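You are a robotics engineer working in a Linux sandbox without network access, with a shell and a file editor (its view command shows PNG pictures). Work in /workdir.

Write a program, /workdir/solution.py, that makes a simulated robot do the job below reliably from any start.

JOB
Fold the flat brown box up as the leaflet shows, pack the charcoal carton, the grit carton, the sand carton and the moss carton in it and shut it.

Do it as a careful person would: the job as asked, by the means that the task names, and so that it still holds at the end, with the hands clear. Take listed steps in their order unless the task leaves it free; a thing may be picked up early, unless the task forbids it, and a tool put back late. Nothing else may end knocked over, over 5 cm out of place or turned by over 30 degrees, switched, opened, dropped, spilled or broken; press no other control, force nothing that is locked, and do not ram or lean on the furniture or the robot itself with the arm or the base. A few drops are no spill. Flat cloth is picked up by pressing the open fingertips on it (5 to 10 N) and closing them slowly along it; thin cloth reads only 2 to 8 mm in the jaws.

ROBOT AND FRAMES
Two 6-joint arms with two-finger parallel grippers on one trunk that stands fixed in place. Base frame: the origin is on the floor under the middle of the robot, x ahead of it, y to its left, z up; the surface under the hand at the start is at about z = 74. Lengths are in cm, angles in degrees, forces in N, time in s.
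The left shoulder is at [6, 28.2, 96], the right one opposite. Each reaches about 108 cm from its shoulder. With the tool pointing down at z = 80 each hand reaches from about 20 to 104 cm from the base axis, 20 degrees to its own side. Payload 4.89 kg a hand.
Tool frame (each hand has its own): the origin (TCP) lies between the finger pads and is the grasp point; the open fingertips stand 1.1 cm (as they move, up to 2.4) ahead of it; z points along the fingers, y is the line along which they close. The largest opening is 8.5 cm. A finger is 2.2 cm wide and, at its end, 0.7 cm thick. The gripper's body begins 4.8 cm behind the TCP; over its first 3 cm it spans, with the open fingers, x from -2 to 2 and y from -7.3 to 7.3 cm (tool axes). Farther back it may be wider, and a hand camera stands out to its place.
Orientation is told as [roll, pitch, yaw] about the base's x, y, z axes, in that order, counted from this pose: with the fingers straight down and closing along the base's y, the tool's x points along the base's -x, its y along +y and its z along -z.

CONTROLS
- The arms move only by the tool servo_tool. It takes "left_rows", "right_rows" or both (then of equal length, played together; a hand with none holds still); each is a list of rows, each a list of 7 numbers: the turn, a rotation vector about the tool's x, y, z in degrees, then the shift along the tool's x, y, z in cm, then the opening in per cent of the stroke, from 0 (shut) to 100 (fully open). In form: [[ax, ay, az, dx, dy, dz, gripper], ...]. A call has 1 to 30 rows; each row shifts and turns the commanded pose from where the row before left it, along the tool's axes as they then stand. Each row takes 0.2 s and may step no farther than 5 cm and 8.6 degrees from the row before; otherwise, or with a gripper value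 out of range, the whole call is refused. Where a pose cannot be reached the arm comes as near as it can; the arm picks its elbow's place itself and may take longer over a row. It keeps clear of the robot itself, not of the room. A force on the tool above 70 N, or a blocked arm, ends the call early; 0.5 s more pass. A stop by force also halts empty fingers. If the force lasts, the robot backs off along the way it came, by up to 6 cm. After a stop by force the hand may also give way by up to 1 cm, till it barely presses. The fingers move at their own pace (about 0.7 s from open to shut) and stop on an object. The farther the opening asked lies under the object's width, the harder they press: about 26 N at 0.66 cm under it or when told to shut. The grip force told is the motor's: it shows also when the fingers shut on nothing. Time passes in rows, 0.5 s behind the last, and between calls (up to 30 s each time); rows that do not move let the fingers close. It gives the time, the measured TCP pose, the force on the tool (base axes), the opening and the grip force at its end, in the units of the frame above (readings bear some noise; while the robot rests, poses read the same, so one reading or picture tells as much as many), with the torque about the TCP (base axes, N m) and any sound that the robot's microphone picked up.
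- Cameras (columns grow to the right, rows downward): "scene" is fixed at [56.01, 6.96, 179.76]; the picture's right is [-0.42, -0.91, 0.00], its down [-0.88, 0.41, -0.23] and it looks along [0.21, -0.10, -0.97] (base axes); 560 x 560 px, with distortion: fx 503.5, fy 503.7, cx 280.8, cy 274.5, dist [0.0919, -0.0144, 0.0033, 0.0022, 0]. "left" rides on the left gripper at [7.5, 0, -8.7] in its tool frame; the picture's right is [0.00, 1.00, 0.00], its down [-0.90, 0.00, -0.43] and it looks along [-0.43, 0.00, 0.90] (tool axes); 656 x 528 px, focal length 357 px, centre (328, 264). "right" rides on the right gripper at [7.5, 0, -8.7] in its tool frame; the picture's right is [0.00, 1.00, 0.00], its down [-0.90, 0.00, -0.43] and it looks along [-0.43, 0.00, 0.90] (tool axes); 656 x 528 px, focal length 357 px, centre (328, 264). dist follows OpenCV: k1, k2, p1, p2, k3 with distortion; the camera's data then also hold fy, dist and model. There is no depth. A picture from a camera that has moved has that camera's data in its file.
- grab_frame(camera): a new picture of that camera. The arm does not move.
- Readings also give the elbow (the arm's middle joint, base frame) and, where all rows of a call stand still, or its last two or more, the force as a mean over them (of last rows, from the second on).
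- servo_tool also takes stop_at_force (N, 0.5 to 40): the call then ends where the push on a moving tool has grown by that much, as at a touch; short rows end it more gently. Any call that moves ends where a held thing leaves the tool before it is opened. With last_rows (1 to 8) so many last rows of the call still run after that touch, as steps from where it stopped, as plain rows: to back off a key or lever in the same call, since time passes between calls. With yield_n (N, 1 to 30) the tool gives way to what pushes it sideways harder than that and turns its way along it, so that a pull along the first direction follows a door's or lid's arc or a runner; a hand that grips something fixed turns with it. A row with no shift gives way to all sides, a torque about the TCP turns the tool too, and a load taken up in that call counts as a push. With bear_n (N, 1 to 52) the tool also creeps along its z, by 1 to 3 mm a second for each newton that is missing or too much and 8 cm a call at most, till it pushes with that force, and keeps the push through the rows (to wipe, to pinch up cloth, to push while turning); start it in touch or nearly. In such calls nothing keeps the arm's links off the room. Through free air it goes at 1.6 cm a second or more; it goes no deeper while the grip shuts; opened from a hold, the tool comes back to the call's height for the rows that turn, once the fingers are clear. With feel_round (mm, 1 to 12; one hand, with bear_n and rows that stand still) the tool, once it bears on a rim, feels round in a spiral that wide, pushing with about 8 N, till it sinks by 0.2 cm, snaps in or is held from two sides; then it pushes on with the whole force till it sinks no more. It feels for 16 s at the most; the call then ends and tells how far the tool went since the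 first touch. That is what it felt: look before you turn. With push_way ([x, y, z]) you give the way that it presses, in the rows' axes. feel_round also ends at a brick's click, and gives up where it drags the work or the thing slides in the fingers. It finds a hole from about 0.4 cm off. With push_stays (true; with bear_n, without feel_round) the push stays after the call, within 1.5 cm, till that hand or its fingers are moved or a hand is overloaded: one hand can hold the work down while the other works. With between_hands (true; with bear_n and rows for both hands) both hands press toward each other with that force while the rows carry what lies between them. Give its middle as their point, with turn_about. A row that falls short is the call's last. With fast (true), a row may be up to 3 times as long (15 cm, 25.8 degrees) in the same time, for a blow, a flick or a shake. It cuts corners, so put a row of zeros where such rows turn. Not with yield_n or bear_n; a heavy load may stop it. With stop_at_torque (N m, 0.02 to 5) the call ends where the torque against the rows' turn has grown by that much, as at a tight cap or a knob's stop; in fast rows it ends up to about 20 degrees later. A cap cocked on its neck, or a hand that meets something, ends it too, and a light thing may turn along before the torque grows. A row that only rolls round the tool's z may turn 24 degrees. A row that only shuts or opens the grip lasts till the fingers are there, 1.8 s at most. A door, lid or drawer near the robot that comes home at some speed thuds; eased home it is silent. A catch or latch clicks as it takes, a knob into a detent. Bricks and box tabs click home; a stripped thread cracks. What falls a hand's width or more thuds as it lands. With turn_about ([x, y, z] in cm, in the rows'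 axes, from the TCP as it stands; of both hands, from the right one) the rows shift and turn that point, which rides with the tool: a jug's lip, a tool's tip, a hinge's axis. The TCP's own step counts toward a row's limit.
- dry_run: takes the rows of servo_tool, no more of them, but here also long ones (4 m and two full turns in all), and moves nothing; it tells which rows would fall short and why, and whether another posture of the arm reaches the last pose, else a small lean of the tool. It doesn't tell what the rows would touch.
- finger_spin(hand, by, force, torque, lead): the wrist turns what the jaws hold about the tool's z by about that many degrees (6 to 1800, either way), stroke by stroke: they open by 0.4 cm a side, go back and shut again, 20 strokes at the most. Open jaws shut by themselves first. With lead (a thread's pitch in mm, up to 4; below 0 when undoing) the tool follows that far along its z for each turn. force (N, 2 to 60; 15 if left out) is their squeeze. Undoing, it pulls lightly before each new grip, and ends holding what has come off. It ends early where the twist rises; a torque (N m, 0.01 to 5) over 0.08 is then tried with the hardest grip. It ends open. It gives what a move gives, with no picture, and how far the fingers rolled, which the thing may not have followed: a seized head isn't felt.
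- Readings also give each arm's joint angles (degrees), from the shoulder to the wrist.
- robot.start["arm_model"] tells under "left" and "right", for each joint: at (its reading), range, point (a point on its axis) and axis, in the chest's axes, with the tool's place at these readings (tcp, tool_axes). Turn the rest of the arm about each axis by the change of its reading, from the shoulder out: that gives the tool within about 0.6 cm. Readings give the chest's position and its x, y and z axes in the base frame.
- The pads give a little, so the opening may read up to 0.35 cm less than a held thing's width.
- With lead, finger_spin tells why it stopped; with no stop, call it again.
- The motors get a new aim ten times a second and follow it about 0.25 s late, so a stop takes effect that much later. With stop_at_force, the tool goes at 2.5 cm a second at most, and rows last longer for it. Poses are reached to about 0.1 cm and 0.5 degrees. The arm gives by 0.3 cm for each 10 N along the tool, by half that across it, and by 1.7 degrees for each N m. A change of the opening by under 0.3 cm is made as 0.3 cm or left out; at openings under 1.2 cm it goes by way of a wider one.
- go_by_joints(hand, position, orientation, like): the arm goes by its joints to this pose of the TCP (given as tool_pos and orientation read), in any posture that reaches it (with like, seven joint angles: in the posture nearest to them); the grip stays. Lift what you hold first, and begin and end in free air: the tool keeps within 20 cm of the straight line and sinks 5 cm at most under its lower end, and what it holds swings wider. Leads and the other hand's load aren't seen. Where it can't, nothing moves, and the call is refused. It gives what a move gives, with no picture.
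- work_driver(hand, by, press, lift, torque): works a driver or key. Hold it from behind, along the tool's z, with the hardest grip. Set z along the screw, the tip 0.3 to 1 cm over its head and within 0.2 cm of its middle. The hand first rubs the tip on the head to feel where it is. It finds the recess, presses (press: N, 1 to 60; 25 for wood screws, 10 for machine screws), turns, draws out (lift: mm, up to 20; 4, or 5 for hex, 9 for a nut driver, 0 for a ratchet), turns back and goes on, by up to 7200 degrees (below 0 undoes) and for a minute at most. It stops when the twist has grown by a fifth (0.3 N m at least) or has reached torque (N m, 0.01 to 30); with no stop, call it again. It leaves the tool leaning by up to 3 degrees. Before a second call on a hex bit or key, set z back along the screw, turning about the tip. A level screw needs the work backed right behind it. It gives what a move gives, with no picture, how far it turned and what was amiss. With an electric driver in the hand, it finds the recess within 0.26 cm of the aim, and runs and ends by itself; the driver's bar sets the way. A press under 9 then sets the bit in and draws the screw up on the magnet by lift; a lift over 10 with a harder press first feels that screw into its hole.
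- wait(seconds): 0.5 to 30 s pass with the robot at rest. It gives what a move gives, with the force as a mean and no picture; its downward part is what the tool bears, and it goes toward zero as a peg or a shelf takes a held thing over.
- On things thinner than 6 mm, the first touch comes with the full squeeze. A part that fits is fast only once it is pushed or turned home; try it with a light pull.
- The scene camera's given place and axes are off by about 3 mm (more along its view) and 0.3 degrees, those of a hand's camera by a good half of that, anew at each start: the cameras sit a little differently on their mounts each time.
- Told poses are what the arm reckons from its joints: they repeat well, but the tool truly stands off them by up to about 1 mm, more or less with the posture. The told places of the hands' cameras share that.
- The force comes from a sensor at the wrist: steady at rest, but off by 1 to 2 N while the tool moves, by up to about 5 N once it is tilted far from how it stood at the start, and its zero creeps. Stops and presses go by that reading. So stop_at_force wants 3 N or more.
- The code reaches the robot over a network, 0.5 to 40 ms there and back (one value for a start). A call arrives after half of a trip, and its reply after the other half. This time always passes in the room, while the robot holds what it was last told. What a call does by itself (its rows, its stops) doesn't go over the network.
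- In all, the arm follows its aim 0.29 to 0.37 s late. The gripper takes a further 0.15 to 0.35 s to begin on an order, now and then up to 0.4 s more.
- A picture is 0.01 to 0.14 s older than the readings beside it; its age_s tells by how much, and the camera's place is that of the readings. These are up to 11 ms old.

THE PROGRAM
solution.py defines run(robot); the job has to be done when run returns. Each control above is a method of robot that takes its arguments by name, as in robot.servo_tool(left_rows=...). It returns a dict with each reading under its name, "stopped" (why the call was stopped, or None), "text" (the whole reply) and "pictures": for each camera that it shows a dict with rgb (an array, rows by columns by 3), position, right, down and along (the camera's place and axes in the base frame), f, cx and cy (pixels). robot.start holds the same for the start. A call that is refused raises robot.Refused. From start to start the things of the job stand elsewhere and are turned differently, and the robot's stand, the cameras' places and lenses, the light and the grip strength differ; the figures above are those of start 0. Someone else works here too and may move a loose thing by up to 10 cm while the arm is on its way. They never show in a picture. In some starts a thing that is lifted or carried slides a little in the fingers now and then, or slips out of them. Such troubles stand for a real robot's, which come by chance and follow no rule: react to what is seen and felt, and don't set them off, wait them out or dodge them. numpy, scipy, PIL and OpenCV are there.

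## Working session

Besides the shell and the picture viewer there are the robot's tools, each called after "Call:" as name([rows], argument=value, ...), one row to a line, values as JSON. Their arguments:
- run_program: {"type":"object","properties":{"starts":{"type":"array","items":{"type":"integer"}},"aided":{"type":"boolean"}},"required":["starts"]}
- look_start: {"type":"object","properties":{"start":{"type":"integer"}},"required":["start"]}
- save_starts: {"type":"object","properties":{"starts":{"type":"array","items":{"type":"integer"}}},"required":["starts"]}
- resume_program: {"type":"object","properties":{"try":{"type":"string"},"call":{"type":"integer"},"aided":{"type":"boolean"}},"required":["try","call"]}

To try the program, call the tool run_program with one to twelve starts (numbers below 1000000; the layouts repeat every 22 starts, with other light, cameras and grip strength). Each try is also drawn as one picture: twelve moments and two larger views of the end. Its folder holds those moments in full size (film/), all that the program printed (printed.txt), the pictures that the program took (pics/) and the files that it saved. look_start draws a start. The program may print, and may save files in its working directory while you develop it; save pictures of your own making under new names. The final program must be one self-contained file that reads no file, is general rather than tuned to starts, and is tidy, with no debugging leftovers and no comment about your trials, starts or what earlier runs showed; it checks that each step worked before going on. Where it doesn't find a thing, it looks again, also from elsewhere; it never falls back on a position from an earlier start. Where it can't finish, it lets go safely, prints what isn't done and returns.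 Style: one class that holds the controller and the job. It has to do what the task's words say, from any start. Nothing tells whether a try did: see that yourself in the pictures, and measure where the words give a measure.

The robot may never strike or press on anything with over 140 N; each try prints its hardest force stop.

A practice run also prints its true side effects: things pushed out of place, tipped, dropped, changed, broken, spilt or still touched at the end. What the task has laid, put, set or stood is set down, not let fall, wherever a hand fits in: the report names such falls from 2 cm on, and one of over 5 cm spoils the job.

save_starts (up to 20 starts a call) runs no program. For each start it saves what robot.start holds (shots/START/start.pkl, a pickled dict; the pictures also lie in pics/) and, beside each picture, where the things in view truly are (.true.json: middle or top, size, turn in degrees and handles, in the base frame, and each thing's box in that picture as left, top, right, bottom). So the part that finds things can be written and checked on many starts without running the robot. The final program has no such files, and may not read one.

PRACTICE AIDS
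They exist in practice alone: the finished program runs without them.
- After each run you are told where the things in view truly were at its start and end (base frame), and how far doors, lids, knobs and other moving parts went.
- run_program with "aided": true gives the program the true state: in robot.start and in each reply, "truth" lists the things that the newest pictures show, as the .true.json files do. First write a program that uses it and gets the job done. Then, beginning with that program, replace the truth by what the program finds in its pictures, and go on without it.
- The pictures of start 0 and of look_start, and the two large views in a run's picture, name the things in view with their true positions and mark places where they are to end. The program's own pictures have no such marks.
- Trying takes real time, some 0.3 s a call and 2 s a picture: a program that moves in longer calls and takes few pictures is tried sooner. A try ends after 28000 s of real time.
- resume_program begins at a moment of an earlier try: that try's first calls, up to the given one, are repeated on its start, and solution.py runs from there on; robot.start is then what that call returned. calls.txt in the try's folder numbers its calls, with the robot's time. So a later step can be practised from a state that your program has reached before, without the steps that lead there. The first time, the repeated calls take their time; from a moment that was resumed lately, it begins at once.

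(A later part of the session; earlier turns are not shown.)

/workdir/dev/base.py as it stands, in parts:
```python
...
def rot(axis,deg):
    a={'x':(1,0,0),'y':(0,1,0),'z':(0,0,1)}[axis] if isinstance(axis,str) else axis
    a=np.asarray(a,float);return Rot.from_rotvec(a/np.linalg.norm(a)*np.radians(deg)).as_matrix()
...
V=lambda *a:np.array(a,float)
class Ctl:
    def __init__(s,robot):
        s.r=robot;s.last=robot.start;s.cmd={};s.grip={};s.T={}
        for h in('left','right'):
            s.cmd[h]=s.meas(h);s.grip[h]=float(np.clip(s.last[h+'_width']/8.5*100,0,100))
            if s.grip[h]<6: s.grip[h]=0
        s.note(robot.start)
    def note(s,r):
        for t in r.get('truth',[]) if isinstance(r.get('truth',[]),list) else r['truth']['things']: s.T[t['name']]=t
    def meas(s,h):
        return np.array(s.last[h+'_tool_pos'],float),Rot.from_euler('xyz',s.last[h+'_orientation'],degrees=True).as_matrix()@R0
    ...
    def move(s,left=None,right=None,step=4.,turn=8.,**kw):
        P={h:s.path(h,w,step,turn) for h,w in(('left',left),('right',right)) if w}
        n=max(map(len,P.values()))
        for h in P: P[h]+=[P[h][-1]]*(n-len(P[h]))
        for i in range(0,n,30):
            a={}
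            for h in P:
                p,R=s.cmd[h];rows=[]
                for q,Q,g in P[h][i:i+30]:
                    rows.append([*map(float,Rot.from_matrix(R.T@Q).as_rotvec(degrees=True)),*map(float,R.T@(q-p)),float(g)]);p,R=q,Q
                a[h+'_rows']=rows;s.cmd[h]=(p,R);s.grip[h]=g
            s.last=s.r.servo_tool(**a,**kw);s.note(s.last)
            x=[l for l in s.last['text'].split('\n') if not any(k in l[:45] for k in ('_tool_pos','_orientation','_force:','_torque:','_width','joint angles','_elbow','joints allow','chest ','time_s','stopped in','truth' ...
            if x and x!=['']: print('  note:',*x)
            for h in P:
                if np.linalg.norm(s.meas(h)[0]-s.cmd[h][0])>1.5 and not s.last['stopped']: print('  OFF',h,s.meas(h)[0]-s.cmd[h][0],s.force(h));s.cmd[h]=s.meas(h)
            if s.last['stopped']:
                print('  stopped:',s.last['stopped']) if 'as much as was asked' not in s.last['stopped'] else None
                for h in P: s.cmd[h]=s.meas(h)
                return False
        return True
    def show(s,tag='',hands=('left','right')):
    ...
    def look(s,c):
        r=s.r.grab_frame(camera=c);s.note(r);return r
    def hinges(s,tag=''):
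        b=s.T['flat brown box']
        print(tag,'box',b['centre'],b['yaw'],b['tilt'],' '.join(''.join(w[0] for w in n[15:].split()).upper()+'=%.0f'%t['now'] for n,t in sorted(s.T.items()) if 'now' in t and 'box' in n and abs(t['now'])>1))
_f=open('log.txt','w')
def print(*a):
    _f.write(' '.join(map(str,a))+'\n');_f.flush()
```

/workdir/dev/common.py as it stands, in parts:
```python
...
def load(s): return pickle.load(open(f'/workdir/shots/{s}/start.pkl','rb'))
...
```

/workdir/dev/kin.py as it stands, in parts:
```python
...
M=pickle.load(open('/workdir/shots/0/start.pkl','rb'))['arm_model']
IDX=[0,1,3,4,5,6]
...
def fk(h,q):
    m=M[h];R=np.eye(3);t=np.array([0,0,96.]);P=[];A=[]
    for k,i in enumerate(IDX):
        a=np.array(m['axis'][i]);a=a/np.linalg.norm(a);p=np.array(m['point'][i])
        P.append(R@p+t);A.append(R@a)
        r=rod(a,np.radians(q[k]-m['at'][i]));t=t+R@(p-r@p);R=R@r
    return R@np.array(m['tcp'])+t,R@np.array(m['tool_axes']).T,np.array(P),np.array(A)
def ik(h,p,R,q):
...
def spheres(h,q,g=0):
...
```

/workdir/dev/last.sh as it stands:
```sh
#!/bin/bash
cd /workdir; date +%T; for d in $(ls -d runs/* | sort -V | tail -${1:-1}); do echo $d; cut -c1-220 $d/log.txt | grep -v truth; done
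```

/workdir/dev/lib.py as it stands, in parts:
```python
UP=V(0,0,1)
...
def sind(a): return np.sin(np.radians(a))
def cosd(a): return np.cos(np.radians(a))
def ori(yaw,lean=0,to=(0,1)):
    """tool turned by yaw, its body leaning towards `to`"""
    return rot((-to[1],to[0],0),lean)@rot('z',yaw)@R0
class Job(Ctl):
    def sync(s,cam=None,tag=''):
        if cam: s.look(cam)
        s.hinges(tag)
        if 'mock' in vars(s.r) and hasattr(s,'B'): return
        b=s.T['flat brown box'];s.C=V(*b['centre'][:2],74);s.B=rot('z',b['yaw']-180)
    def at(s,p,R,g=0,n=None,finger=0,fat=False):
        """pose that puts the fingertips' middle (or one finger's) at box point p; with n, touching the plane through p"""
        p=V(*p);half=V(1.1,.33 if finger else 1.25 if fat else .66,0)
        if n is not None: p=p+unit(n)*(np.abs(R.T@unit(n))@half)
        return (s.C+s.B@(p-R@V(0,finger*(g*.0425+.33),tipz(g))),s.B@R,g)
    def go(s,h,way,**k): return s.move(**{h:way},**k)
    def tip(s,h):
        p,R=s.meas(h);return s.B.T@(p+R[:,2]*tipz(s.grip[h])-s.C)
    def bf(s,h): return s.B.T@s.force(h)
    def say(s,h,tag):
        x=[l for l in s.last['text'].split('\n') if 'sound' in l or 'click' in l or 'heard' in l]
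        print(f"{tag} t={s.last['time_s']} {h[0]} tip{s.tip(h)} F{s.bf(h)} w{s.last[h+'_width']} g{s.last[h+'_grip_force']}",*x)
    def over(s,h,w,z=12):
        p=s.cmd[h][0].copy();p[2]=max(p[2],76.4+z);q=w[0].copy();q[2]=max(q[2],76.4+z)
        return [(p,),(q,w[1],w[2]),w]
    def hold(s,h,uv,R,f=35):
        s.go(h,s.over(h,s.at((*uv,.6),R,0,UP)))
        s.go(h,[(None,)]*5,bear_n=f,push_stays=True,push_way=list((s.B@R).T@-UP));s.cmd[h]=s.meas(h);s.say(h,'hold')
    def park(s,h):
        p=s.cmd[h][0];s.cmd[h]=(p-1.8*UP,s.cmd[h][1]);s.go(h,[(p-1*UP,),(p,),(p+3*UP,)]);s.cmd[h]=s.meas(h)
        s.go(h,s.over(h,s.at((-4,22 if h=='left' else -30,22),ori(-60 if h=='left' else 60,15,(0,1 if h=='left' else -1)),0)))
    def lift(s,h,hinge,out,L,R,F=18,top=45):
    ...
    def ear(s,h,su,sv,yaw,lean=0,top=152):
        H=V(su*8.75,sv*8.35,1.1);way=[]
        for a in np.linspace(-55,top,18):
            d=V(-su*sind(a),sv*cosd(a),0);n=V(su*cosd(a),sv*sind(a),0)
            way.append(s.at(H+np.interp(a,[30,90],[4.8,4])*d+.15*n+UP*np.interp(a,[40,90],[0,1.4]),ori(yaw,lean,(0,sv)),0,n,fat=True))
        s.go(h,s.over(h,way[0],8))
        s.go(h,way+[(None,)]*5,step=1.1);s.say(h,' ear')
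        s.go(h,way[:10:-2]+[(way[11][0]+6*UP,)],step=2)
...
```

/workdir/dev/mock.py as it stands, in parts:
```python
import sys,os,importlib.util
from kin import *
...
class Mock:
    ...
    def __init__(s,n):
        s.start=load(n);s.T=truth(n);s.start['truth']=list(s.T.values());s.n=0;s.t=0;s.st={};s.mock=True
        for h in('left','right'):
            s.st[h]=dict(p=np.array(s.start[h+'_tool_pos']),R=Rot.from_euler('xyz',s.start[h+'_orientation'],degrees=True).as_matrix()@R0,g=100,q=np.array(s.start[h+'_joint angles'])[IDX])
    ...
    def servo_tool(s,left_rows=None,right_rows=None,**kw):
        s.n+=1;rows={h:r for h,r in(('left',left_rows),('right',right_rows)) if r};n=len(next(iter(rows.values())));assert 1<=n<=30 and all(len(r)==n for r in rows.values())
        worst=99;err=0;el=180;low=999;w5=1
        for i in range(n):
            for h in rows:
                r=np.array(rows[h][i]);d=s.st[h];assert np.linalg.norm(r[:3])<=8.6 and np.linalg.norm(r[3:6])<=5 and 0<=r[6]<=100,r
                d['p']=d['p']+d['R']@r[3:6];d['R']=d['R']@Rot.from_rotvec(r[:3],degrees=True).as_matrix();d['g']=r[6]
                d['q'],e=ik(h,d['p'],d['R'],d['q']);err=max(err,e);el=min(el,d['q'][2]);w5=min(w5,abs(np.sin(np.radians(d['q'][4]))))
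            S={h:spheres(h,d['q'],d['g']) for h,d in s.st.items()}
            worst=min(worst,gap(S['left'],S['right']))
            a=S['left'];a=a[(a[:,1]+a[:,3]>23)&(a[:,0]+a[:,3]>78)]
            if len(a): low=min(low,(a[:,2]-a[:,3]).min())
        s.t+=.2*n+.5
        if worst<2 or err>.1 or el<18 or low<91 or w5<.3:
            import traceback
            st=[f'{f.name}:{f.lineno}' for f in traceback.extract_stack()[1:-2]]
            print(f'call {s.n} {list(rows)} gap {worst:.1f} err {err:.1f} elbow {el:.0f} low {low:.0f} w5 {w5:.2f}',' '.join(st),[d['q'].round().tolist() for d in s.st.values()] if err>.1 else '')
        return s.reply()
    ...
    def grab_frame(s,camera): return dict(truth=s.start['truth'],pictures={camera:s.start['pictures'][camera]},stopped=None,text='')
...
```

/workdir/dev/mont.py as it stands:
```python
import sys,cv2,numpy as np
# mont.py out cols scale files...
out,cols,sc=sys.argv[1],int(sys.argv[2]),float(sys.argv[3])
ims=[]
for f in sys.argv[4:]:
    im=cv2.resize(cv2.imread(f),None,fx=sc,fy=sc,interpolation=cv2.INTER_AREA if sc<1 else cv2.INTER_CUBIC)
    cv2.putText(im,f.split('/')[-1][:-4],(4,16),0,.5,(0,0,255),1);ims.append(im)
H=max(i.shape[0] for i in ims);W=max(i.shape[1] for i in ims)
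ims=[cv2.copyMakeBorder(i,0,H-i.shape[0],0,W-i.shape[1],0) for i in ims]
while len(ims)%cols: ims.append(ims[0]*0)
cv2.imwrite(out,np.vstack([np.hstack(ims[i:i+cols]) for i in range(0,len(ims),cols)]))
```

View /workdir/dev/m0.png

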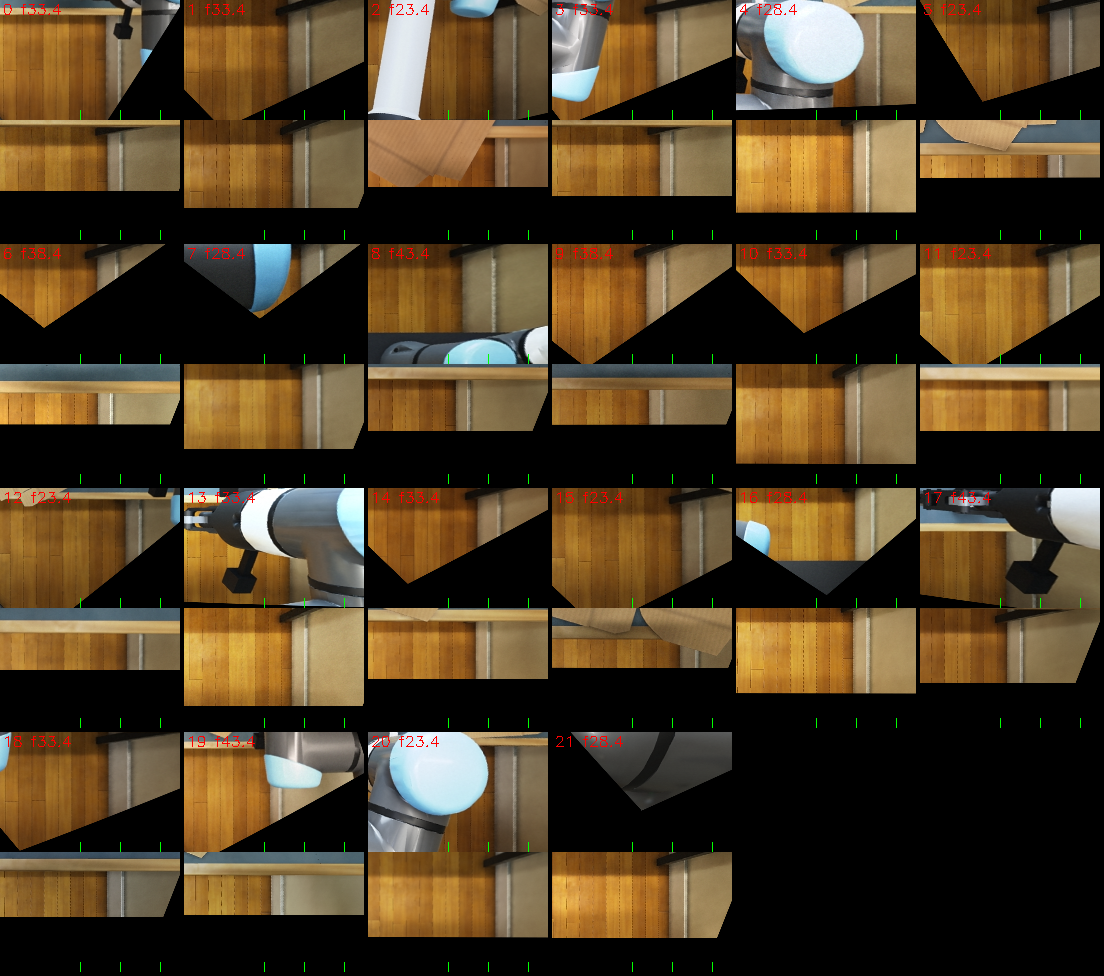

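```bash
cd /workdir/dev; cat > t.py <<'EOF'
from kin import *
exec(open('base.py').read().split('_f=open')[0]);exec(open('lib.py').read())
np.set_printoptions(precision=1,suppress=True)
print(np.array(M['right']['point'])[IDX],M['right']['range'])
A=ori(60,15,(0,-1));Bm=ori(90,50,(0,-1))
for t in (.2,.4):
    R=A@Rot.from_rotvec(Rot.from_matrix(A.T@Bm).as_rotvec()*t).as_matrix()
    q,e=ik('right',V(68.3,-43,95.4)-R[:,2]*2.38,R,[0,30,90,110,90,-60]);S=spheres('right',q);print(t,q,e,(S[:,1]-S[:,3]).min(),fk('right',q)[2])
EOF
python3 t.py
```

```text
[[  6.  -42.    0. ]
 [  5.9 -28.2   0. ]
 [ 16.9 -41.2  41.1]
 [ 53.4 -41.   26.9]
 [ 53.4 -28.3  26.9]
 [ 63.4 -28.2  16.9]] [[-170.0, 170.0], [-95.0, 112.0], [0.0, 0.0], [2.0, 164.0], [-66.0, 273.0], [-170.0, 170.0], [-175.0, 175.0]]
0.2 [-22.4  20.4  91.4 104.5  69.2 -89.4] 3.227939730999477e-05 -67.84249368732908 [[  6.  -42.   96. ]
 [ 11.3 -29.2  96. ]
 [ 19.9 -47.  135.8]
 [ 53.6 -60.9 121.3]
 [ 58.4 -49.1 121.3]
 [ 67.9 -49.2 110.8]]
0.4 [-25.1  21.2  91.4 101.6  63.  -99.1] 0.003811022776028882 -70.11436440148162 [[  6.  -42.   96. ]
 [ 11.8 -29.5  96. ]
 [ 20.2 -47.9 135.6]
 [ 53.  -63.2 120.6]
 [ 58.4 -51.7 120.6]
 [ 67.7 -51.  109.9]]
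```

```bash
cd /workdir/dev; python3 - <<'EOF'
s=open('mock.py').read()
s=s.replace("s.n=0;s.t=0;","s.F=min(t['centre'][1] for c in ['scene','left','right'] for t in json.load(open(f'/workdir/shots/{n}/pics/000_{c}.true.json'))['things'] if t['name']=='finial');s.n=0;s.t=0;")
s=s.replace("import sys,os,","import sys,os,json,")
s=s.replace("        for h in('left','right'):\n            s.st[h]","        if len(sys.argv)>3: s.T['flat brown box'].update(centre=[float(sys.argv[2]),float(sys.argv[3]),74.15],yaw=180)\n        for h in('left','right'):\n            s.st[h]")
s=s.replace("low=999;w5=1","low=999;w5=1;wall=99;tab=99")
s=s.replace("            a=S['left'];a=a[(a[:,1]+a[:,3]>23)","            wall=min(wall,(S['right'][:,1]-S['right'][:,3]).min()-s.F+111)\n            for a in S.values():\n                a=a[(a[:,3]>1.5)&(a[:,0]+a[:,3]>59)]\n                if len(a): tab=min(tab,(a[:,2]-a[:,3]).min()-74)\n            a=S['left'];a=a[(a[:,1]+a[:,3]>s.F)")
s=s.replace("or w5<.3:","or w5<.3 or wall<3 or tab<.5:").replace("w5 {w5:.2f}'","w5 {w5:.2f} wall {wall:.0f} tab {tab:.1f}'")
open('mock.py','w').write(s)
s=open('lib.py').read()
s=s.replace("s.at((-4,22 if h=='left' else -30,22),ori(-60 if h=='left' else 60,15,(0,1 if h=='left' else -1)),0)","s.at((-4,22 if h=='left' else -20,22),ori(-60 if h=='left' else 60,15 if h=='left' else 0),0)")
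s=s.replace("    def park(s,h):\n","    def unhold(s,h):\n").replace("s.cmd[h]=s.meas(h)\n        s.go(h,s.over(h,s.at((-4,22","s.cmd[h]=s.meas(h)\n    def park(s,h):\n        s.unhold(h);s.go(h,s.over(h,s.at((-4,22")
open('lib.py','w').write(s)
s=open('base.py').read()
s=s.replace("                for h in P: s.cmd[h]=s.meas(h)\n                return False","                for h in P: s.cmd[h]=s.meas(h)\n                if 'blocked' in s.last['stopped']: raise Exception('blocked')\n                return False")
open('base.py','w').write(s)
EOF
cat > e7.py <<'EOF'
def run(robot):
    c=Job(robot);c.grip['left']=0;c.sync('right')
    if 'mock' in vars(robot): c.go('left',[c.at((0,8.35,.8),ori(0))]);c.go('right',[c.at((0,-3.5,.8),ori(90,35,(0,-1)))])
    c.unhold('right')
    RR=ori(0,55,(-1,0));RR=rot('z',10)@RR
    c.go('right',c.over('right',c.at((-16,-12.6,2),RR),9))
    p,R=c.meas('left');E=c.C+c.B@V(0,8.8,0);sh=c.B@V(0,9,0)
    def tilt(a,t,z):
        Q=rot(c.B[:,0],-a);return (E+sh*t+Q@(p-E)+z*UP,Q@R,0)
    c.go('left',[tilt(3,0,.7),tilt(5,1,3.5)],step=1.5);c.say('left','tilted');c.sync('right')
    c.C=E+sh-c.B@V(0,8.8,0)
    def q(b,u=-6.3,r=4):
        return c.at((u,-8.65-r*cosd(b)-1.25*sind(b),max(1,r*sind(b)-1.5*cosd(b))),RR)
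    c.go('right',[q(0,-12),q(0)]);c.say('right','under');c.look('right');c.hinges()
    c.go('left',[tilt(0,1,.3),tilt(0,1,-.4)],step=.7,turn=3);c.say('left','down');c.say('right','');c.look('left');c.sync('right')
    for b in(30,50,70,85,92,98):
        c.go('right',[q(b)],step=.7);c.say('right','b%d'%b);c.look('right');c.hinges()
    c.go('right',[(None,)]*10);c.look('scene')
    c.go('right',[q(60),q(40),q(40,-12),q(40,-17)],step=1.5);c.look('scene');c.sync('right')
EOF
cat base.py lib.py e7.py > ../solution.py; python3 mock.py 17 72.6 -13.1
```

```text
calls 15 t 26.699999999999996
```

Call:
resume_program(try="016_start17", call=93, aided=true)

```text
start 17: the program ran to its end; ended at 208 s after 27 calls; force stops 0; side effects: kit box front is still touched; kit box inner is still touched; picture: runs/018_start17/film.png
truly, at the start (base frame, cm): flat brown box middle [80.2, -7.4, 74.2], turned 174.0 degrees; charcoal carton middle [66.6, 17.3, 75.0], turned 89.0 degrees; flat brown box inside top [80.2, -7.6, 74.3], turned 174.0 degrees; grit carton middle [83.5, 19.6, 75.0], turned -45.0 degrees; sand carton middle [81.2, 35.5, 75.0], turned -126.0 degrees; moss carton middle [99.5, 21.7, 75.0], turned -151.0 degrees; corner post middle [81.8, 46.5, 81.9], turned -90.0 degrees; finial middle [68.2, 43.4, 75.4], turned -90.0 degrees; flat brown box right back ear middle [67.8, -17.5, 74.2], turned to -0.0 degrees (shut 90.0, open 0.0); finial middle [72.8, 43.4, 75.4], turned -90.0 degrees; corner post middle [86.4, 46.5, 81.9], turned -90.0 degrees; finial middle [68.2, 48.0, 75.4], turned -90.0 degrees; finial middle [72.8, 48.0, 75.4], turned -90.0 degrees; flat brown box right side middle [68.9, -6.3, 74.2], turned to -0.0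 degrees (shut 90.0, open 0.0); flat brown box right lid wing middle [67.8, -28.8, 74.1], turned to -0.0 degrees (shut 90.0, open 0.0); corner post middle [91.0, 46.5, 81.9], turned -90.0 degrees
truly, at the end (base frame, cm): flat brown box middle [73.0, -4.0, 74.2], turned 179.0 degrees; charcoal carton middle [66.6, 17.3, 75.0], turned 89.0 degrees; flat brown box inside top [72.9, -4.2, 74.3], turned 179.0 degrees; grit carton middle [83.5, 19.6, 75.0], turned -45.0 degrees; sand carton middle [81.2, 35.5, 75.0], turned -126.0 degrees; moss carton middle [99.5, 21.7, 75.0], turned -151.0 degrees; flat brown box front wall middle [73.1, 4.6, 76.9], turned to 89.8 degrees (shut 90.0, open 0.0); flat brown box inner wall middle [73.1, 4.0, 77.0], turned to 100.2 degrees (shut 90.0, open 0.0); flat brown box wall top middle [73.1, 4.3, 79.5], turned to 80.2 degrees (shut 90.0, open 0.0); flat brown box right front ear middle [67.4, 4.4, 76.9], turned to 89.6 degrees (shut 90.0, open 0.0); flat brown box right lid wing middle [62.3, -26.3, 74.2], turned to 0.6 degrees (shut 90.0, open 0.0); flat brown box right side middle [64.3, -3.9, 76.9], turned to 90.0 degrees (shut 90.0, open 0.0); flat brown box left side middle [81.6, -4.2, 76.8], turned to 90.0 degrees (shut 90.0, open 0.0); flat brown box right back ear middle [67.0, -12.8, 76.8], turned to 78.5 degrees (shut 90.0, open 0.0); flat brown box back wall middle [72.7, -15.4, 74.2], turned to -0.1 degrees (shut 90.0, open 0.0); flat brown box left back ear middle [78.6, -13.1, 76.8], turned to 78.4 degrees (shut 90.0, open 0.0)
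truly, parts that move: flat brown box right back ear turns from 90 (shut) to 0 (open) degrees: -0 at the start, -0 to 78.6 on the way, 78.5 at the end; flat brown box right side turns from 90 (shut) to 0 (open) degrees: -0 at the start, -0 to 90 on the way, 90 at the end; flat brown box right lid wing turns from 90 (shut) to 0 (open) degrees: -0 at the start, -0 to 0.8 on the way, 0.6 at the end; flat brown box inner wall turns from 90 (shut) to 0 (open) degrees: 108.9 at the start, 100.1 to 108.9 on the way, 100.2 at the end; flat brown box front wall turns from 90 (shut) to 0 (open) degrees: 89.9 at the start, 89.7 to 90.5 on the way, 89.8 at the end; flat brown box wall top turns from 90 (shut) to 0 (open) degrees: 71.3 at the start, 71.3 to 80.3 on the way, 80.2 at the end; flat brown box right front ear turns from 90 (shut) to 0 (open) degrees: 89.6 at the start, 89.6 to 90 on the way, 89.6 at the end; flat brown box left front ear turns from 90 (shut) to 0 (open) degrees: 89.6 at the start, 89.6 to 89.6 on the way, 89.6 at the end
```

```bash
/workdir/dev/last.sh
```

```text
01:18:36
runs/018_start17
 box [72.6, -13.1, 74.1] 179.0 0 FW=90 IW=109 LBE=78 LFE=90 LS=90 RBE=78 RFE=90 RS=90 WT=71
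tilted t=192.1 l tip[ 0.07 17.46  4.34] F[ 0.8   0.21 -0.6 ] w0.92 g21.1
 box [72.8, -4.0, 78.4] 179.0 5 FW=90 IW=108 LBE=78 LFE=90 LS=90 RBE=78 RFE=90 RS=90 WT=72
under t=193.8 r tip[ -6.43 -12.6    1.08] F[-2.61  0.45 -0.6 ] w0.0 g15.3
 box [73.3, -4.0, 78.4] -178.0 5 BW=-2 FW=90 IW=108 LBE=78 LFE=90 LS=90 RBE=78 RFE=90 RS=90 WT=72
  note: heard: click, click
down t=195.9 l tip[0.21 8.34 0.8 ] F[1.67 1.63 9.  ] w1.28 g20.1 heard: click, click
 t=195.9 r tip[ -6.39 -12.61   0.99] F[-2.4   0.26 -4.6 ] w0.0 g15.2 heard: click, click
 box [73.4, -4.2, 75.2] -178.0 6 BW=10 FW=90 IW=100 LBE=78 LFE=90 LS=90 L=-4 RBE=79 RFE=90 RS=90 WT=80
b30 t=197.3 r tip[ -6.49 -12.64   0.95] F[-3.57  1.03 -4.6 ] w0.0 g15.6
 box [73.9, -4.3, 75.1] -175.0 6 BW=10 FW=90 IW=100 LBE=78 LFE=90 LS=90 L=-3 RBE=78 RFE=90 RS=90 WT=80
b50 t=198.3 r tip[ -6.53 -12.26   2.04] F[-4.19 -5.46 -4.3 ] w0.0 g15.7
 box [73.9, -4.1, 75.6] -175.0 9 BW=11 FW=90 IW=100 LBE=78 LFE=90 LS=90 L=-3 RBE=78 RFE=90 RS=90 WT=80
b70 t=199.7 r tip[ -6.45 -11.39   3.2 ] F[-5.56 -7.31 -5.5 ] w0.0 g15.9
 box [74.0, -4.0, 76.2] -176.0 13 BW=11 FW=90 IW=100 LBE=78 LFE=90 LS=90 L=-3 RBE=79 RFE=90 RS=90 WT=80
b85 t=200.8 r tip[ -6.44 -10.47   3.84] F[-4.92 -9.03 -5.2 ] w0.0 g15.0
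 box [73.9, -3.9, 76.6] -176.0 16 BW=11 FW=90 IW=100 LBE=78 LFE=90 LS=90 L=-3 RBE=79 RFE=90 RS=90 WT=80
b92 t=201.7 r tip[ -6.5  -10.     3.99] F[-5.44 -9.62 -5.3 ] w0.0 g15.8
 box [73.9, -3.9, 76.8] -176.0 17 BW=11 FW=90 IW=100 LBE=78 LFE=90 LS=90 L=-3 RBE=79 RFE=90 RS=90 WT=80
b98 t=202.6 r tip[-6.45 -9.57  4.13] F[ -5.77 -10.41  -5.8 ] w0.0 g15.2
 box [73.9, -3.9, 77.0] -176.0 18 BW=9 FW=90 IW=100 LBE=78 LFE=90 LS=90 L=-3 RBE=79 RFE=90 RS=90 WT=80
 box [73.0, -4.0, 74.2] 179.0 0 FW=90 IW=100 LBE=78 LFE=90 LS=90 RBE=78 RFE=90 RS=90 WT=80
```

```bash
cd /workdir/dev; python3 - <<'EOF'
s=open('base.py').read()
s=s.replace("r=s.r.grab_frame(camera=c);s.note(r);return r","r=s.r.grab_frame(camera=c);s.note(r)\n        if 'heard' in r['text']: print('  frame heard',[l for l in r['text'].split('\\n') if 'heard' in l])\n        return r")
open('base.py','w').write(s)
s=open('lib.py').read()
s+='''    def pry(s,h,hinge,out,L,R,F=17,top=48):
        out=V(*out,0);H=V(*hinge,0)
        q=lambda r,z:s.at(H+out*r+UP*z,R,0,out)
        s.go(h,s.over(h,q(L+.9,1),8)+[q(L+.9,.3),q(L+.9,-.1),q(L+.9,-.1)]);f0=s.bf(h)@out;d=F*.045;z=-.15
        for k in range(4):
            s.go(h,[q(L-d,z)]*2,step=.3);f=s.bf(h)@out-f0;s.say(h,f' edge d={d:.2f} z={z:.2f}');e=s.tip(h)[2]
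            if f>F-2 and e<.06 or 'mock' in vars(s.r) or k==3: break
            d+=min(.4,max(0,F-f)*.055);z-=max(0,e)
        w=[q((L-d)*cosd(a),z+(L-d)*sind(a)) for a in np.linspace(0,top,int(L*top/25))[1:]]
        s.go(h,w+[q((L-d)*cosd(top),1.3)],step=1);s.say(h,' lifted')
        return (L-d)*cosd(top)
'''
open('lib.py','w').write(s)
EOF
cat > e8.py <<'EOF'
def run(robot):
    c=Job(robot);c.grip['left']=0;c.sync('right')
    if 'mock' in vars(robot): c.go('left',[c.at((0,8.35,.8),ori(0))]);c.go('right',[c.at((0,-3.5,.8),ori(90,35,(0,-1)))])
    for z in(.3,-.1,-.4):
        c.go('left',[c.at((0,8.35,z),ori(0))]*3,step=.2);c.say('left','down');c.sync('right')
    c.go('left',[c.at((0,8.35,.45),ori(0))]);c.park('right')
    c.C=c.C+c.B@V(0,8,0);c.go('left',[c.at((0,8.35,.6),ori(0))],step=2);c.sync('right')
    c.go('left',[(None,None,25)]);c.sync('right')
    c.go('left',[c.at((0,8.35,6.5),ori(0),25),(None,None,0),c.at((0,8,5.9),ori(0))])
    for z in(5.3,4.9):
        c.go('left',[c.at((0,8,z),ori(0))]*3,step=.2);c.say('left','top');c.sync('right')
    c.hold('left',(0,0),ori(-90,30,(0,1)))
    r=c.pry('right',(0,-30.25),(0,-1),4.5,ori(90),F=14,top=40);c.sync('right')
    def q(a,rho,dz,lean=0): return c.at((0,-8.65-rho*cosd(a),rho*sind(a)-dz),ori(90,lean,(0,-1)),0,(0,-1,0))
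    for w in((15,24.8,2),(25,25.2,2),(35,25.3,2.3),(45,25.3,2.3),(55,25.3,2.3,15),(65,22,1,35),(72,14,0,40),(70,7,0,40),(80,4.6,0,40),(97,4.6,0,40)):
        c.go('right',[q(*w)],step=1.5);c.say('right',str(w));c.sync('left')
    c.go('right',[(None,)]*10);c.look('scene')
    c.go('right',[q(50,4.6,0,40),q(20,10,0,40),q(12,17,0,30),q(12,21,0,0),q(50,32,0,0)],step=2.5);c.look('scene');c.sync('left')
EOF
cat base.py lib.py e8.py > ../solution.py; python3 mock.py 17 72.6 -13.1
```

```text
calls 30 t 52.00000000000001
```

Call:
resume_program(try="016_start17", call=93, aided=true)

```text
start 17: the program ran to its end; ended at 237 s after 50 calls; force stops 0; side effects: kit box is still touched; picture: runs/019_start17/film.png
truly, at the start (base frame, cm): flat brown box middle [80.2, -7.4, 74.2], turned 174.0 degrees; charcoal carton middle [66.6, 17.3, 75.0], turned 89.0 degrees; flat brown box inside top [80.2, -7.6, 74.3], turned 174.0 degrees; grit carton middle [83.5, 19.6, 75.0], turned -45.0 degrees; sand carton middle [81.2, 35.5, 75.0], turned -126.0 degrees; moss carton middle [99.5, 21.7, 75.0], turned -151.0 degrees; corner post middle [81.8, 46.5, 81.9], turned -90.0 degrees; finial middle [68.2, 43.4, 75.4], turned -90.0 degrees; flat brown box right back ear middle [67.8, -17.5, 74.2], turned to -0.0 degrees (shut 90.0, open 0.0); finial middle [72.8, 43.4, 75.4], turned -90.0 degrees; corner post middle [86.4, 46.5, 81.9], turned -90.0 degrees; finial middle [68.2, 48.0, 75.4], turned -90.0 degrees; finial middle [72.8, 48.0, 75.4], turned -90.0 degrees; flat brown box right side middle [68.9, -6.3, 74.2], turned to -0.0 degrees (shut 90.0, open 0.0); flat brown box right lid wing middle [67.8, -28.8, 74.1], turned to -0.0 degrees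 (shut 90.0, open 0.0); corner post middle [91.0, 46.5, 81.9], turned -90.0 degrees
truly, at the end (base frame, cm): flat brown box middle [73.3, -4.8, 74.1], turned 179.0 degrees; charcoal carton middle [66.6, 17.3, 75.0], turned 89.0 degrees; grit carton middle [83.5, 19.6, 75.0], turned -45.0 degrees; sand carton middle [81.2, 35.5, 75.0], turned -126.0 degrees; moss carton middle [99.5, 21.7, 75.0], turned -151.0 degrees; flat brown box inner wall middle [73.4, 3.2, 76.9], turned to 98.4 degrees (shut 90.0, open 0.0); flat brown box front wall middle [73.4, 3.9, 76.8], turned to 89.5 degrees (shut 90.0, open 0.0); flat brown box wall top middle [73.4, 3.6, 79.5], turned to 80.7 degrees (shut 90.0, open 0.0); flat brown box right side middle [64.7, -4.6, 76.8], turned to 90.1 degrees (shut 90.0, open 0.0); flat brown box left side middle [81.9, -4.9, 76.8], turned to 90.0 degrees (shut 90.0, open 0.0); flat brown box right back ear middle [67.4, -13.6, 76.8], turned to 78.7 degrees (shut 90.0, open 0.0); flat brown box left back ear middle [78.9, -13.8, 76.8], turned to 78.5 degrees (shut 90.0, open 0.0); flat brown box lid flap middle [73.0, -24.7, 91.6], turned to 12.5 degrees (shut 90.0, open 0.0); flat brown box lid middle [73.0, -21.6, 81.8], turned to 69.5 degrees (shut 90.0, open 0.0); flat brown box right lid wing middle [62.8, -21.5, 82.1], turned to -0.1 degrees (shut 90.0, open 0.0); flat brown box left lid wing middle [83.3, -21.8, 82.1], turned to -0.1 degrees (shut 90.0, open 0.0)
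truly, parts that move: flat brown box right back ear turns from 90 (shut) to 0 (open) degrees: -0 at the start, -0 to 78.9 on the way, 78.7 at the end; flat brown box right side turns from 90 (shut) to 0 (open) degrees: -0 at the start, -0 to 90.1 on the way, 90.1 at the end; flat brown box right lid wing turns from 90 (shut) to 0 (open) degrees: -0 at the start, -0.1 to 0.3 on the way, -0.1 at the end; flat brown box inner wall turns from 90 (shut) to 0 (open) degrees: 108.9 at the start, 98.4 to 108.9 on the way, 98.4 at the end; flat brown box front wall turns from 90 (shut) to 0 (open) degrees: 89.9 at the start, 89.5 to 90.1 on the way, 89.5 at the end; flat brown box wall top turns from 90 (shut) to 0 (open) degrees: 71.3 at the start, 71.3 to 80.7 on the way, 80.7 at the end; flat brown box right front ear turns from 90 (shut) to 0 (open) degrees: 89.6 at the start, 89.6 to 89.7 on the way, 89.6 at the end; flat brown box left front ear turns from 90 (shut) to 0 (open) degrees: 89.6 at the start, 89.6 to 89.6 on the way, 89.6 at the end
```

```bash
/workdir/dev/last.sh | sed -e 's/ LFE=90//;s/ RFE=90//;s/ LS=90//;s/ RS=90//'
```

```text
01:23:03
runs/019_start17
 box [72.6, -13.1, 74.1] 179.0 0 FW=90 IW=109 LBE=78 RBE=78 WT=71
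down t=184.5 l tip[-0.03  8.34  0.83] F[-3.61  0.54 10.8 ] w0.92 g21.1
 box [72.6, -13.1, 74.1] 179.0 0 FW=90 IW=108 LBE=78 RBE=78 WT=72
down t=186.2 l tip[-0.01  8.34  0.81] F[-6.23  1.79 18.6 ] w0.92 g20.6
 box [72.6, -13.1, 74.1] 179.0 0 FW=90 IW=107 LBE=78 RBE=78 WT=73
down t=187.7 l tip[-0.    8.34  0.78] F[-7.55  2.57 23.4 ] w0.92 g20.9
 box [72.6, -13.1, 74.1] 179.0 0 FW=90 IW=104 LBE=78 RBE=78 WT=76
 box [72.9, -5.2, 74.2] 179.0 0 FW=90 IW=103 LBE=78 RBE=78 WT=77
 box [72.9, -5.1, 74.1] 179.0 0 FW=90 IW=101 LBE=78 RBE=78 WT=78
  note: heard: click, click
top t=200.9 l tip[0.02 8.1  5.61] F[-0.92  1.08  7.3 ] w0.0 g10.8 heard: click, click
 box [72.9, -5.1, 74.1] 179.0 0 FW=90 IW=98 LBE=78 RBE=78 WT=81
top t=202.6 l tip[0.02 8.04 5.59] F[-2.92  0.95 13.8 ] w0.0 g10.7
 box [72.9, -5.1, 74.1] 179.0 0 FW=90 IW=98 LBE=78 RBE=78 WT=81
hold t=208.4 l tip[0.01 0.02 0.78] F[-9.64  1.93 33.9 ] w0.0 g10.7
 edge d=0.63 z=-0.15 t=213.3 r tip[ -0.01 -35.84  -0.01] F[ -1.38 -18.13   3.2 ] w0.0 g11.5
 lifted t=215.6 r tip[  0.02 -35.32   1.39] F[  1.18 -27.58   1.2 ] w0.0 g11.8
 box [73.2, -4.7, 74.1] 179.0 0 FW=90 IW=98 LBE=78 L=4 RBE=78 WT=81
(15, 24.8, 2) t=216.9 r tip[ -0.08 -33.75   4.34] F[-1.32 -4.72  0.9 ] w0.0 g10.8
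 box [73.2, -4.6, 74.1] 179.0 0 FW=90 IW=98 LBE=78 L=2 LF=56 RBE=78 WT=81
(25, 25.2, 2) t=218.2 r tip[ -0.02 -32.6    8.64] F[-0.34 -3.51  1.2 ] w0.0 g11.2
 box [73.2, -4.6, 74.1] 179.0 0 FW=90 IW=98 LBE=78 L=9 LF=55 RBE=78 WT=81
(35, 25.3, 2.3) t=219.5 r tip[ -0.04 -30.53  12.23] F[ 0.66 -3.59  0.4 ] w0.0 g11.3
 box [73.2, -4.6, 74.1] 179.0 0 FW=90 IW=98 LBE=78 L=14 LF=58 RBE=78 WT=81
(45, 25.3, 2.3) t=220.8 r tip[ -0.05 -27.65  15.64] F[ 0.15 -2.6   0.1 ] w0.0 g11.2
 box [73.2, -4.6, 74.1] 179.0 0 FW=90 IW=98 LBE=78 L=27 LF=56 RBE=78 WT=81
(55, 25.3, 2.3, 15) t=222.1 r tip[ -0.06 -24.24  18.45] F[ 0.83 -1.49 -0.7 ] w0.0 g11.2
 box [73.3, -4.7, 74.1] 179.0 0 FW=90 IW=98 LBE=78 L=43 LF=42 RBE=78 WT=81
(65, 22, 1, 35) t=223.6 r tip[ -0.03 -18.93  19.06] F[ 0.62 -1.09  0.2 ] w0.0 g11.5
 box [73.3, -4.7, 74.1] 179.0 0 FW=90 IW=98 LBE=78 L=63 LF=46 RBE=78 WT=81
(72, 14, 0, 40) t=225.5 r tip[  0.01 -13.84  13.39] F[ 0.62 -1.09 -0.2 ] w0.0 g11.4
 box [73.3, -4.7, 74.1] 179.0 0 FW=90 IW=98 LBE=78 L=88 LF=30 RBE=78 WT=81
(70, 7, 0, 40) t=227.2 r tip[ -0.   -11.93   6.74] F[ 1.81 -0.77  0.3 ] w0.0 g11.0
 box [73.3, -4.7, 74.1] 179.0 0 FW=90 IW=98 LBE=78 L=109 LF=30 RBE=78 WT=81
(80, 4.6, 0, 40) t=228.3 r tip[ -0.03 -10.36   4.66] F[ 1.45 -2.68  1.4 ] w0.0 g11.8
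 box [73.3, -4.7, 74.1] 179.0 0 FW=90 IW=98 LBE=79 L=130 LF=28 RBE=79 WT=81
(97, 4.6, 0, 40) t=229.2 r tip[ 0.07 -9.49  4.78] F[ -0.19 -12.11   3.4 ] w0.0 g11.2
 box [73.3, -4.7, 74.1] 179.0 0 FW=90 IW=98 LBE=89 L=133 LF=1 RBE=79 WT=81
 box [73.3, -4.8, 74.1] 179.0 0 FW=90 IW=98 LBE=78 L=70 LF=12 RBE=79 WT=81
```

```bash
cd /workdir/dev; grep " 202.6" ../runs/019_start17/calls.txt; cat > e7.py <<'EOF'
def run(robot):
    c=Job(robot);c.grip['left']=0;c.sync('right')
    if 'mock' in vars(robot): c.go('left',[c.at((0,8.35,.8),ori(0))]);c.go('right',[c.at((0,-3.5,.8),ori(90,35,(0,-1)))])
    c.go('left',[c.at((0,8.3,6.5),ori(0)),(None,None,25),c.at((0,8.3,1.5),ori(0),25),(None,None,0)]);c.say('left','pinch')
    c.unhold('right')
    for su in(1,-1):
        c.ear('right',su,-1,0,20,top=176);c.look('left');c.sync('right')
    RR=ori(0,55,(-1,0));RR=rot('z',10)@RR
    c.go('right',c.over('right',c.at((-16,-12.6,2),RR),9))
    p,R=c.meas('left');E=c.C+c.B@V(0,8.8,0);sh=c.B@V(0,8,0)
    def tilt(a,t,z):
        Q=rot(c.B[:,0],-a);return (E+sh*t+Q@(p-E)+z*UP,Q@R,0)
    c.go('left',[tilt(3,0,.7),tilt(5,1,3.5)],step=1.5);c.say('left','tilted');c.sync('right')
    c.C=E+sh-c.B@V(0,8.8,0)
    def q(b,u=-6.6,r=4):
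        return c.at((u,-8.65-r*cosd(b)-1.25*sind(b),max(1,r*sind(b)-1.5*cosd(b))),RR)
    c.go('right',[q(0,-12),q(0)]);c.say('right','under');c.look('right');c.hinges()
    c.go('left',[tilt(0,1,.3),tilt(0,1,-.4)],step=.7,turn=3);c.say('left','down');c.say('right','');c.look('left');c.look('right');c.hinges()
    for b in(50,70,85,92,98):
        c.go('right',[q(b)],step=.7);c.say('right','b%d'%b);c.look('right');c.hinges()
    c.go('right',[(None,)]*10);c.look('scene')
    c.go('right',[q(60),q(40),q(40,-12),q(40,-17)],step=1.5);c.look('scene');c.sync('right')
EOF
cat base.py lib.py e7.py > ../solution.py; python3 mock.py 17 72.6 -13.1; sed -i 's/| grep -v truth/| grep -v truth | sed -e "s\/ LFE=90\/\/;s\/ RFE=90\/\/;s\/ LS=90\/\/;s\/ RS=90\/\/;s\/ FW=90\/\/"/' last.sh
```

```text
111 202.6 s servo_tool
112 202.6 s grab_frame
calls 23 t 51.9
```

Call:
resume_program(try="019_start17", call=111, aided=true)

```text
start 17: the program ran to its end; ended at 254 s after 38 calls; force stops 0; side effects: kit box front is still touched; kit box inner is still touched; picture: runs/020_start17/film.png
truly, at the start (base frame, cm): flat brown box middle [80.2, -7.4, 74.2], turned 174.0 degrees; charcoal carton middle [66.6, 17.3, 75.0], turned 89.0 degrees; flat brown box inside top [80.2, -7.6, 74.3], turned 174.0 degrees; grit carton middle [83.5, 19.6, 75.0], turned -45.0 degrees; sand carton middle [81.2, 35.5, 75.0], turned -126.0 degrees; moss carton middle [99.5, 21.7, 75.0], turned -151.0 degrees; corner post middle [81.8, 46.5, 81.9], turned -90.0 degrees; finial middle [68.2, 43.4, 75.4], turned -90.0 degrees; flat brown box right back ear middle [67.8, -17.5, 74.2], turned to -0.0 degrees (shut 90.0, open 0.0); finial middle [72.8, 43.4, 75.4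], turned -90.0 degrees; corner post middle [86.4, 46.5, 81.9], turned -90.0 degrees; finial middle [68.2, 48.0, 75.4], turned -90.0 degrees; finial middle [72.8, 48.0, 75.4], turned -90.0 degrees; flat brown box right side middle [68.9, -6.3, 74.2], turned to -0.0 degrees (shut 90.0, open 0.0); flat brown box right lid wing middle [67.8, -28.8, 74.1], turned to -0.0 degrees (shut 90.0, open 0.0); corner post middle [91.0, 46.5, 81.9], turned -90.0 degrees
truly, at the end (base frame, cm): flat brown box middle [73.3, 2.8, 74.2], turned 179.0 degrees; charcoal carton middle [66.6, 17.3, 75.0], turned 89.0 degrees; flat brown box inside top [73.3, 2.7, 74.3], turned 179.0 degrees; grit carton middle [83.5, 19.6, 75.0], turned -45.0 degrees; sand carton middle [81.2, 35.5, 75.0], turned -126.0 degrees; moss carton middle [99.5, 21.7, 75.0], turned -151.0 degrees; flat brown box front wall middle [73.5, 11.5, 76.8], turned to 89.6 degrees (shut 90.0, open 0.0); flat brown box inner wall middle [73.4, 10.9, 76.9], turned to 98.1 degrees (shut 90.0, open 0.0); flat brown box wall top middle [73.4, 11.2, 79.5], turned to 82.4 degrees (shut 90.0, open 0.0); flat brown box right front ear middle [67.7, 11.3, 76.8], turned to 89.6 degrees (shut 90.0, open 0.0); flat brown box right side middle [64.6, 3.0, 76.8], turned to 90.0 degrees (shut 90.0, open 0.0); flat brown box left side middle [81.9, 2.7, 76.8], turned to 90.0 degrees (shut 90.0, open 0.0); flat brown box right lid wing middle [62.6, -19.4, 74.2], turned to -0.6 degrees (shut 90.0, open 0.0); flat brown box right back ear middle [67.4, -5.1, 76.8], turned to 95.6 degrees (shut 90.0, open 0.0); flat brown box left back ear middle [78.9, -5.3, 76.8], turned to 95.3 degrees (shut 90.0, open 0.0); flat brown box back wall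 middle [73.1, -8.5, 74.2], turned to 0.4 degrees (shut 90.0, open 0.0)
truly, parts that move: flat brown box right back ear turns from 90 (shut) to 0 (open) degrees: -0 at the start, -0 to 172 on the way, 95.6 at the end; flat brown box right side turns from 90 (shut) to 0 (open) degrees: -0 at the start, -0 to 90 on the way, 90 at the end; flat brown box right lid wing turns from 90 (shut) to 0 (open) degrees: -0 at the start, -3.7 to 0.3 on the way, -0.6 at the end; flat brown box inner wall turns from 90 (shut) to 0 (open) degrees: 108.9 at the start, 98.1 to 108.9 on the way, 98.1 at the end; flat brown box front wall turns from 90 (shut) to 0 (open) degrees: 89.9 at the start, 89.6 to 90.5 on the way, 89.6 at the end; flat brown box wall top turns from 90 (shut) to 0 (open) degrees: 71.3 at the start, 71.3 to 82.4 on the way, 82.4 at the end; flat brown box right front ear turns from 90 (shut) to 0 (open) degrees: 89.6 at the start, 89.6 to 90 on the way, 89.6 at the end; flat brown box left front ear turns from 90 (shut) to 0 (open) degrees: 89.6 at the start, 89.6 to 89.7 on the way, 89.6 at the end
```

```bash
/workdir/dev/last.sh
```

```text
01:27:44
runs/020_start17
 box [72.9, -5.1, 74.1] 179.0 0 IW=98 LBE=78 RBE=78 WT=81
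pinch t=205.9 l tip[-0.05  8.33  0.77] F[0.4  0.11 0.3 ] w0.92 g20.7
  OFF right [ 0.   -0.01  1.81] [ 0.1 -0.7 -0.3]
 ear t=218.8 r tip[ 6.99 -4.45  2.49] F[-0.48 -1.01 -1.4 ] w0.0 g15.1
 box [72.9, -5.1, 74.2] 179.0 0 IW=99 LBE=95 RBE=78 WT=81
 ear t=231.3 r tip[-7.29 -4.53  2.57] F[ 2.82 -0.85 -0.8 ] w0.0 g15.1
 box [72.8, -5.1, 74.2] 178.0 0 IW=99 LBE=95 RBE=96 WT=81
tilted t=239.0 l tip[-0.11 16.45  3.67] F[ 0.3  -0.09 -0.9 ] w0.92 g21.3
 box [73.1, 3.0, 77.6] 179.0 4 IW=99 LBE=95 RBE=96 WT=81
under t=240.8 r tip[ -6.78 -12.73   1.05] F[-1.74  2.07 -0.2 ] w0.0 g15.4
 box [73.5, 3.0, 77.6] -179.0 4 BW=-5 IW=99 LBE=95 L=-2 RBE=96 WT=81
down t=242.9 l tip[-0.01  8.35  0.71] F[-3.45  3.04 21.3 ] w1.36 g18.9
 t=242.9 r tip[ -6.79 -12.77   1.  ] F[-2.01  0.37 -0.6 ] w0.0 g11.8
 box [73.5, 2.8, 75.3] -179.0 8 BW=6 IW=99 LBE=95 L=-6 RBE=96 RLW=-4 WT=82
b50 t=244.1 r tip[ -6.82 -12.41   2.17] F[-2.73 -4.15 -4.2 ] w0.0 g15.1
 box [73.5, 2.8, 75.8] -179.0 11 BW=6 IW=99 LBE=95 L=-6 RBE=96 RLW=-3 WT=82
b70 t=245.4 r tip[ -6.86 -11.52   3.26] F[-4.59 -6.08 -4.8 ] w0.0 g15.7
 box [73.6, 2.9, 76.2] -179.0 14 BW=10 IW=98 LBE=95 L=-5 RBE=96 RLW=-2 WT=82
b85 t=246.5 r tip[ -6.83 -10.71   3.88] F[-4.53 -9.88 -5.8 ] w0.0 g15.0
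 box [73.6, 3.0, 76.5] -180.0 16 BW=15 IW=98 LBE=95 L=-3 RBE=96 RLW=-2 WT=82
b92 t=247.4 r tip[ -6.86 -10.24   3.96] F[ -6.79 -12.22  -5.4 ] w0.0 g15.1
 box [73.6, 3.0, 76.6] -180.0 17 BW=16 IW=98 LBE=95 L=-2 RBE=96 RLW=-2 WT=82
b98 t=248.3 r tip[-6.87 -9.85  4.15] F[ -6.19 -11.81  -6.5 ] w0.0 g15.8
 box [73.6, 3.1, 76.8] -180.0 18 BW=14 IW=98 LBE=95 L=-2 RBE=96 RLW=-2 WT=82
 box [73.3, 2.8, 74.2] 179.0 0 IW=98 LBE=95 RBE=96 WT=82
```

```bash
cd /workdir/runs/020_start17/pics; f=$(ls *_right.png | tail -8); s=$(ls *_scene.png | tail -2|head -1); l=$(ls *_left.png | tail -1); python3 ../../../dev/mont.py ../../../dev/m0.png 2 0.8 $(echo $f | cut -d' ' -f1,6) $s $l
```

```text
(no output)
```

View /workdir/dev/m0.png

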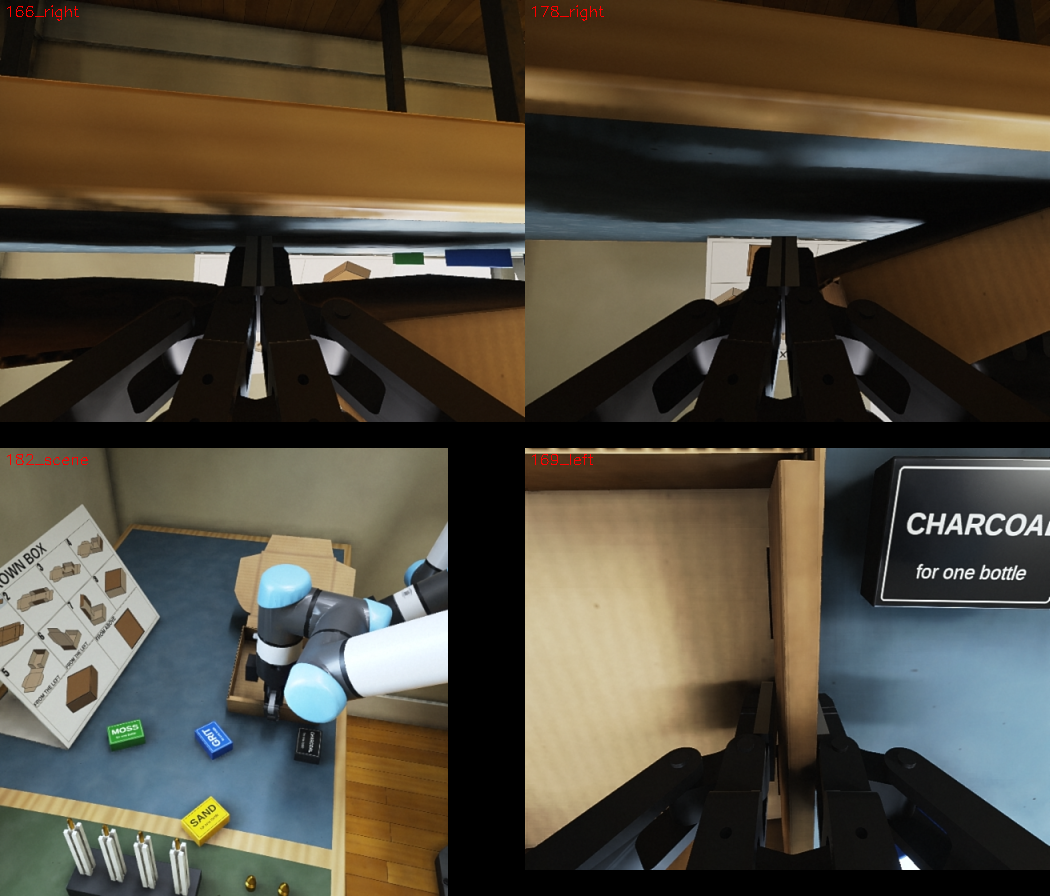

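```bash
cd /workdir/dev; grep -A2 " 231.3" ../runs/020_start17/calls.txt; cat > e7.py <<'EOF'
def run(robot):
    c=Job(robot);c.grip['left']=0;c.sync('right')
    if 'mock' in vars(robot): c.go('left',[c.at((0,8.35,.8),ori(0))]);c.go('right',[c.at((0,-3.5,.8),ori(90,35,(0,-1)))])
    RR=ori(90,52,(-1,0));RR=rot('z',5)@RR
    c.go('right',c.over('right',c.at((-16,-12.6,2),RR),9))
    p,R=c.meas('left');E=c.C+c.B@V(0,8.8,0);sh=c.B@V(0,0,0)
    def tilt(a,t,z):
        Q=rot(c.B[:,0],-a);return (E+sh*t+Q@(p-E)+z*UP,Q@R,0)
    c.go('left',[tilt(3,0,.7),tilt(5,1,4.5)],step=1.5);c.say('left','tilted');c.sync('right')
    c.C=E+sh-c.B@V(0,8.8,0)
    def q(b,u=-6.6,r=4):
        return c.at((u,-8.65-r*cosd(b)-1.25*sind(b),max(1.2,r*sind(b)-2.5*cosd(b)-1)),RR)
    c.go('right',[q(0,-12),q(0)]);c.say('right','under');c.look('right');c.hinges()
    c.go('left',[tilt(0,1,.3),tilt(0,1,-.4)],step=.7,turn=3);c.say('left','down');c.say('right','');c.look('right');c.hinges()
    for b in(50,70,85,92,98):
        c.go('right',[q(b)],step=.7);c.say('right','b%d'%b);c.look('right');c.hinges()
    c.go('right',[(None,)]*10);c.look('scene')
    c.go('right',[q(60),q(40),q(40,-12),q(40,-17)],step=1.5);c.look('scene');c.sync('right')
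EOF
cat base.py lib.py e7.py > ../solution.py; python3 mock.py 17 72.6 -5
```

```text
123 231.3 s servo_tool
124 233.8 s servo_tool
125 233.8 s grab_frame
calls 13 t 23.1
```

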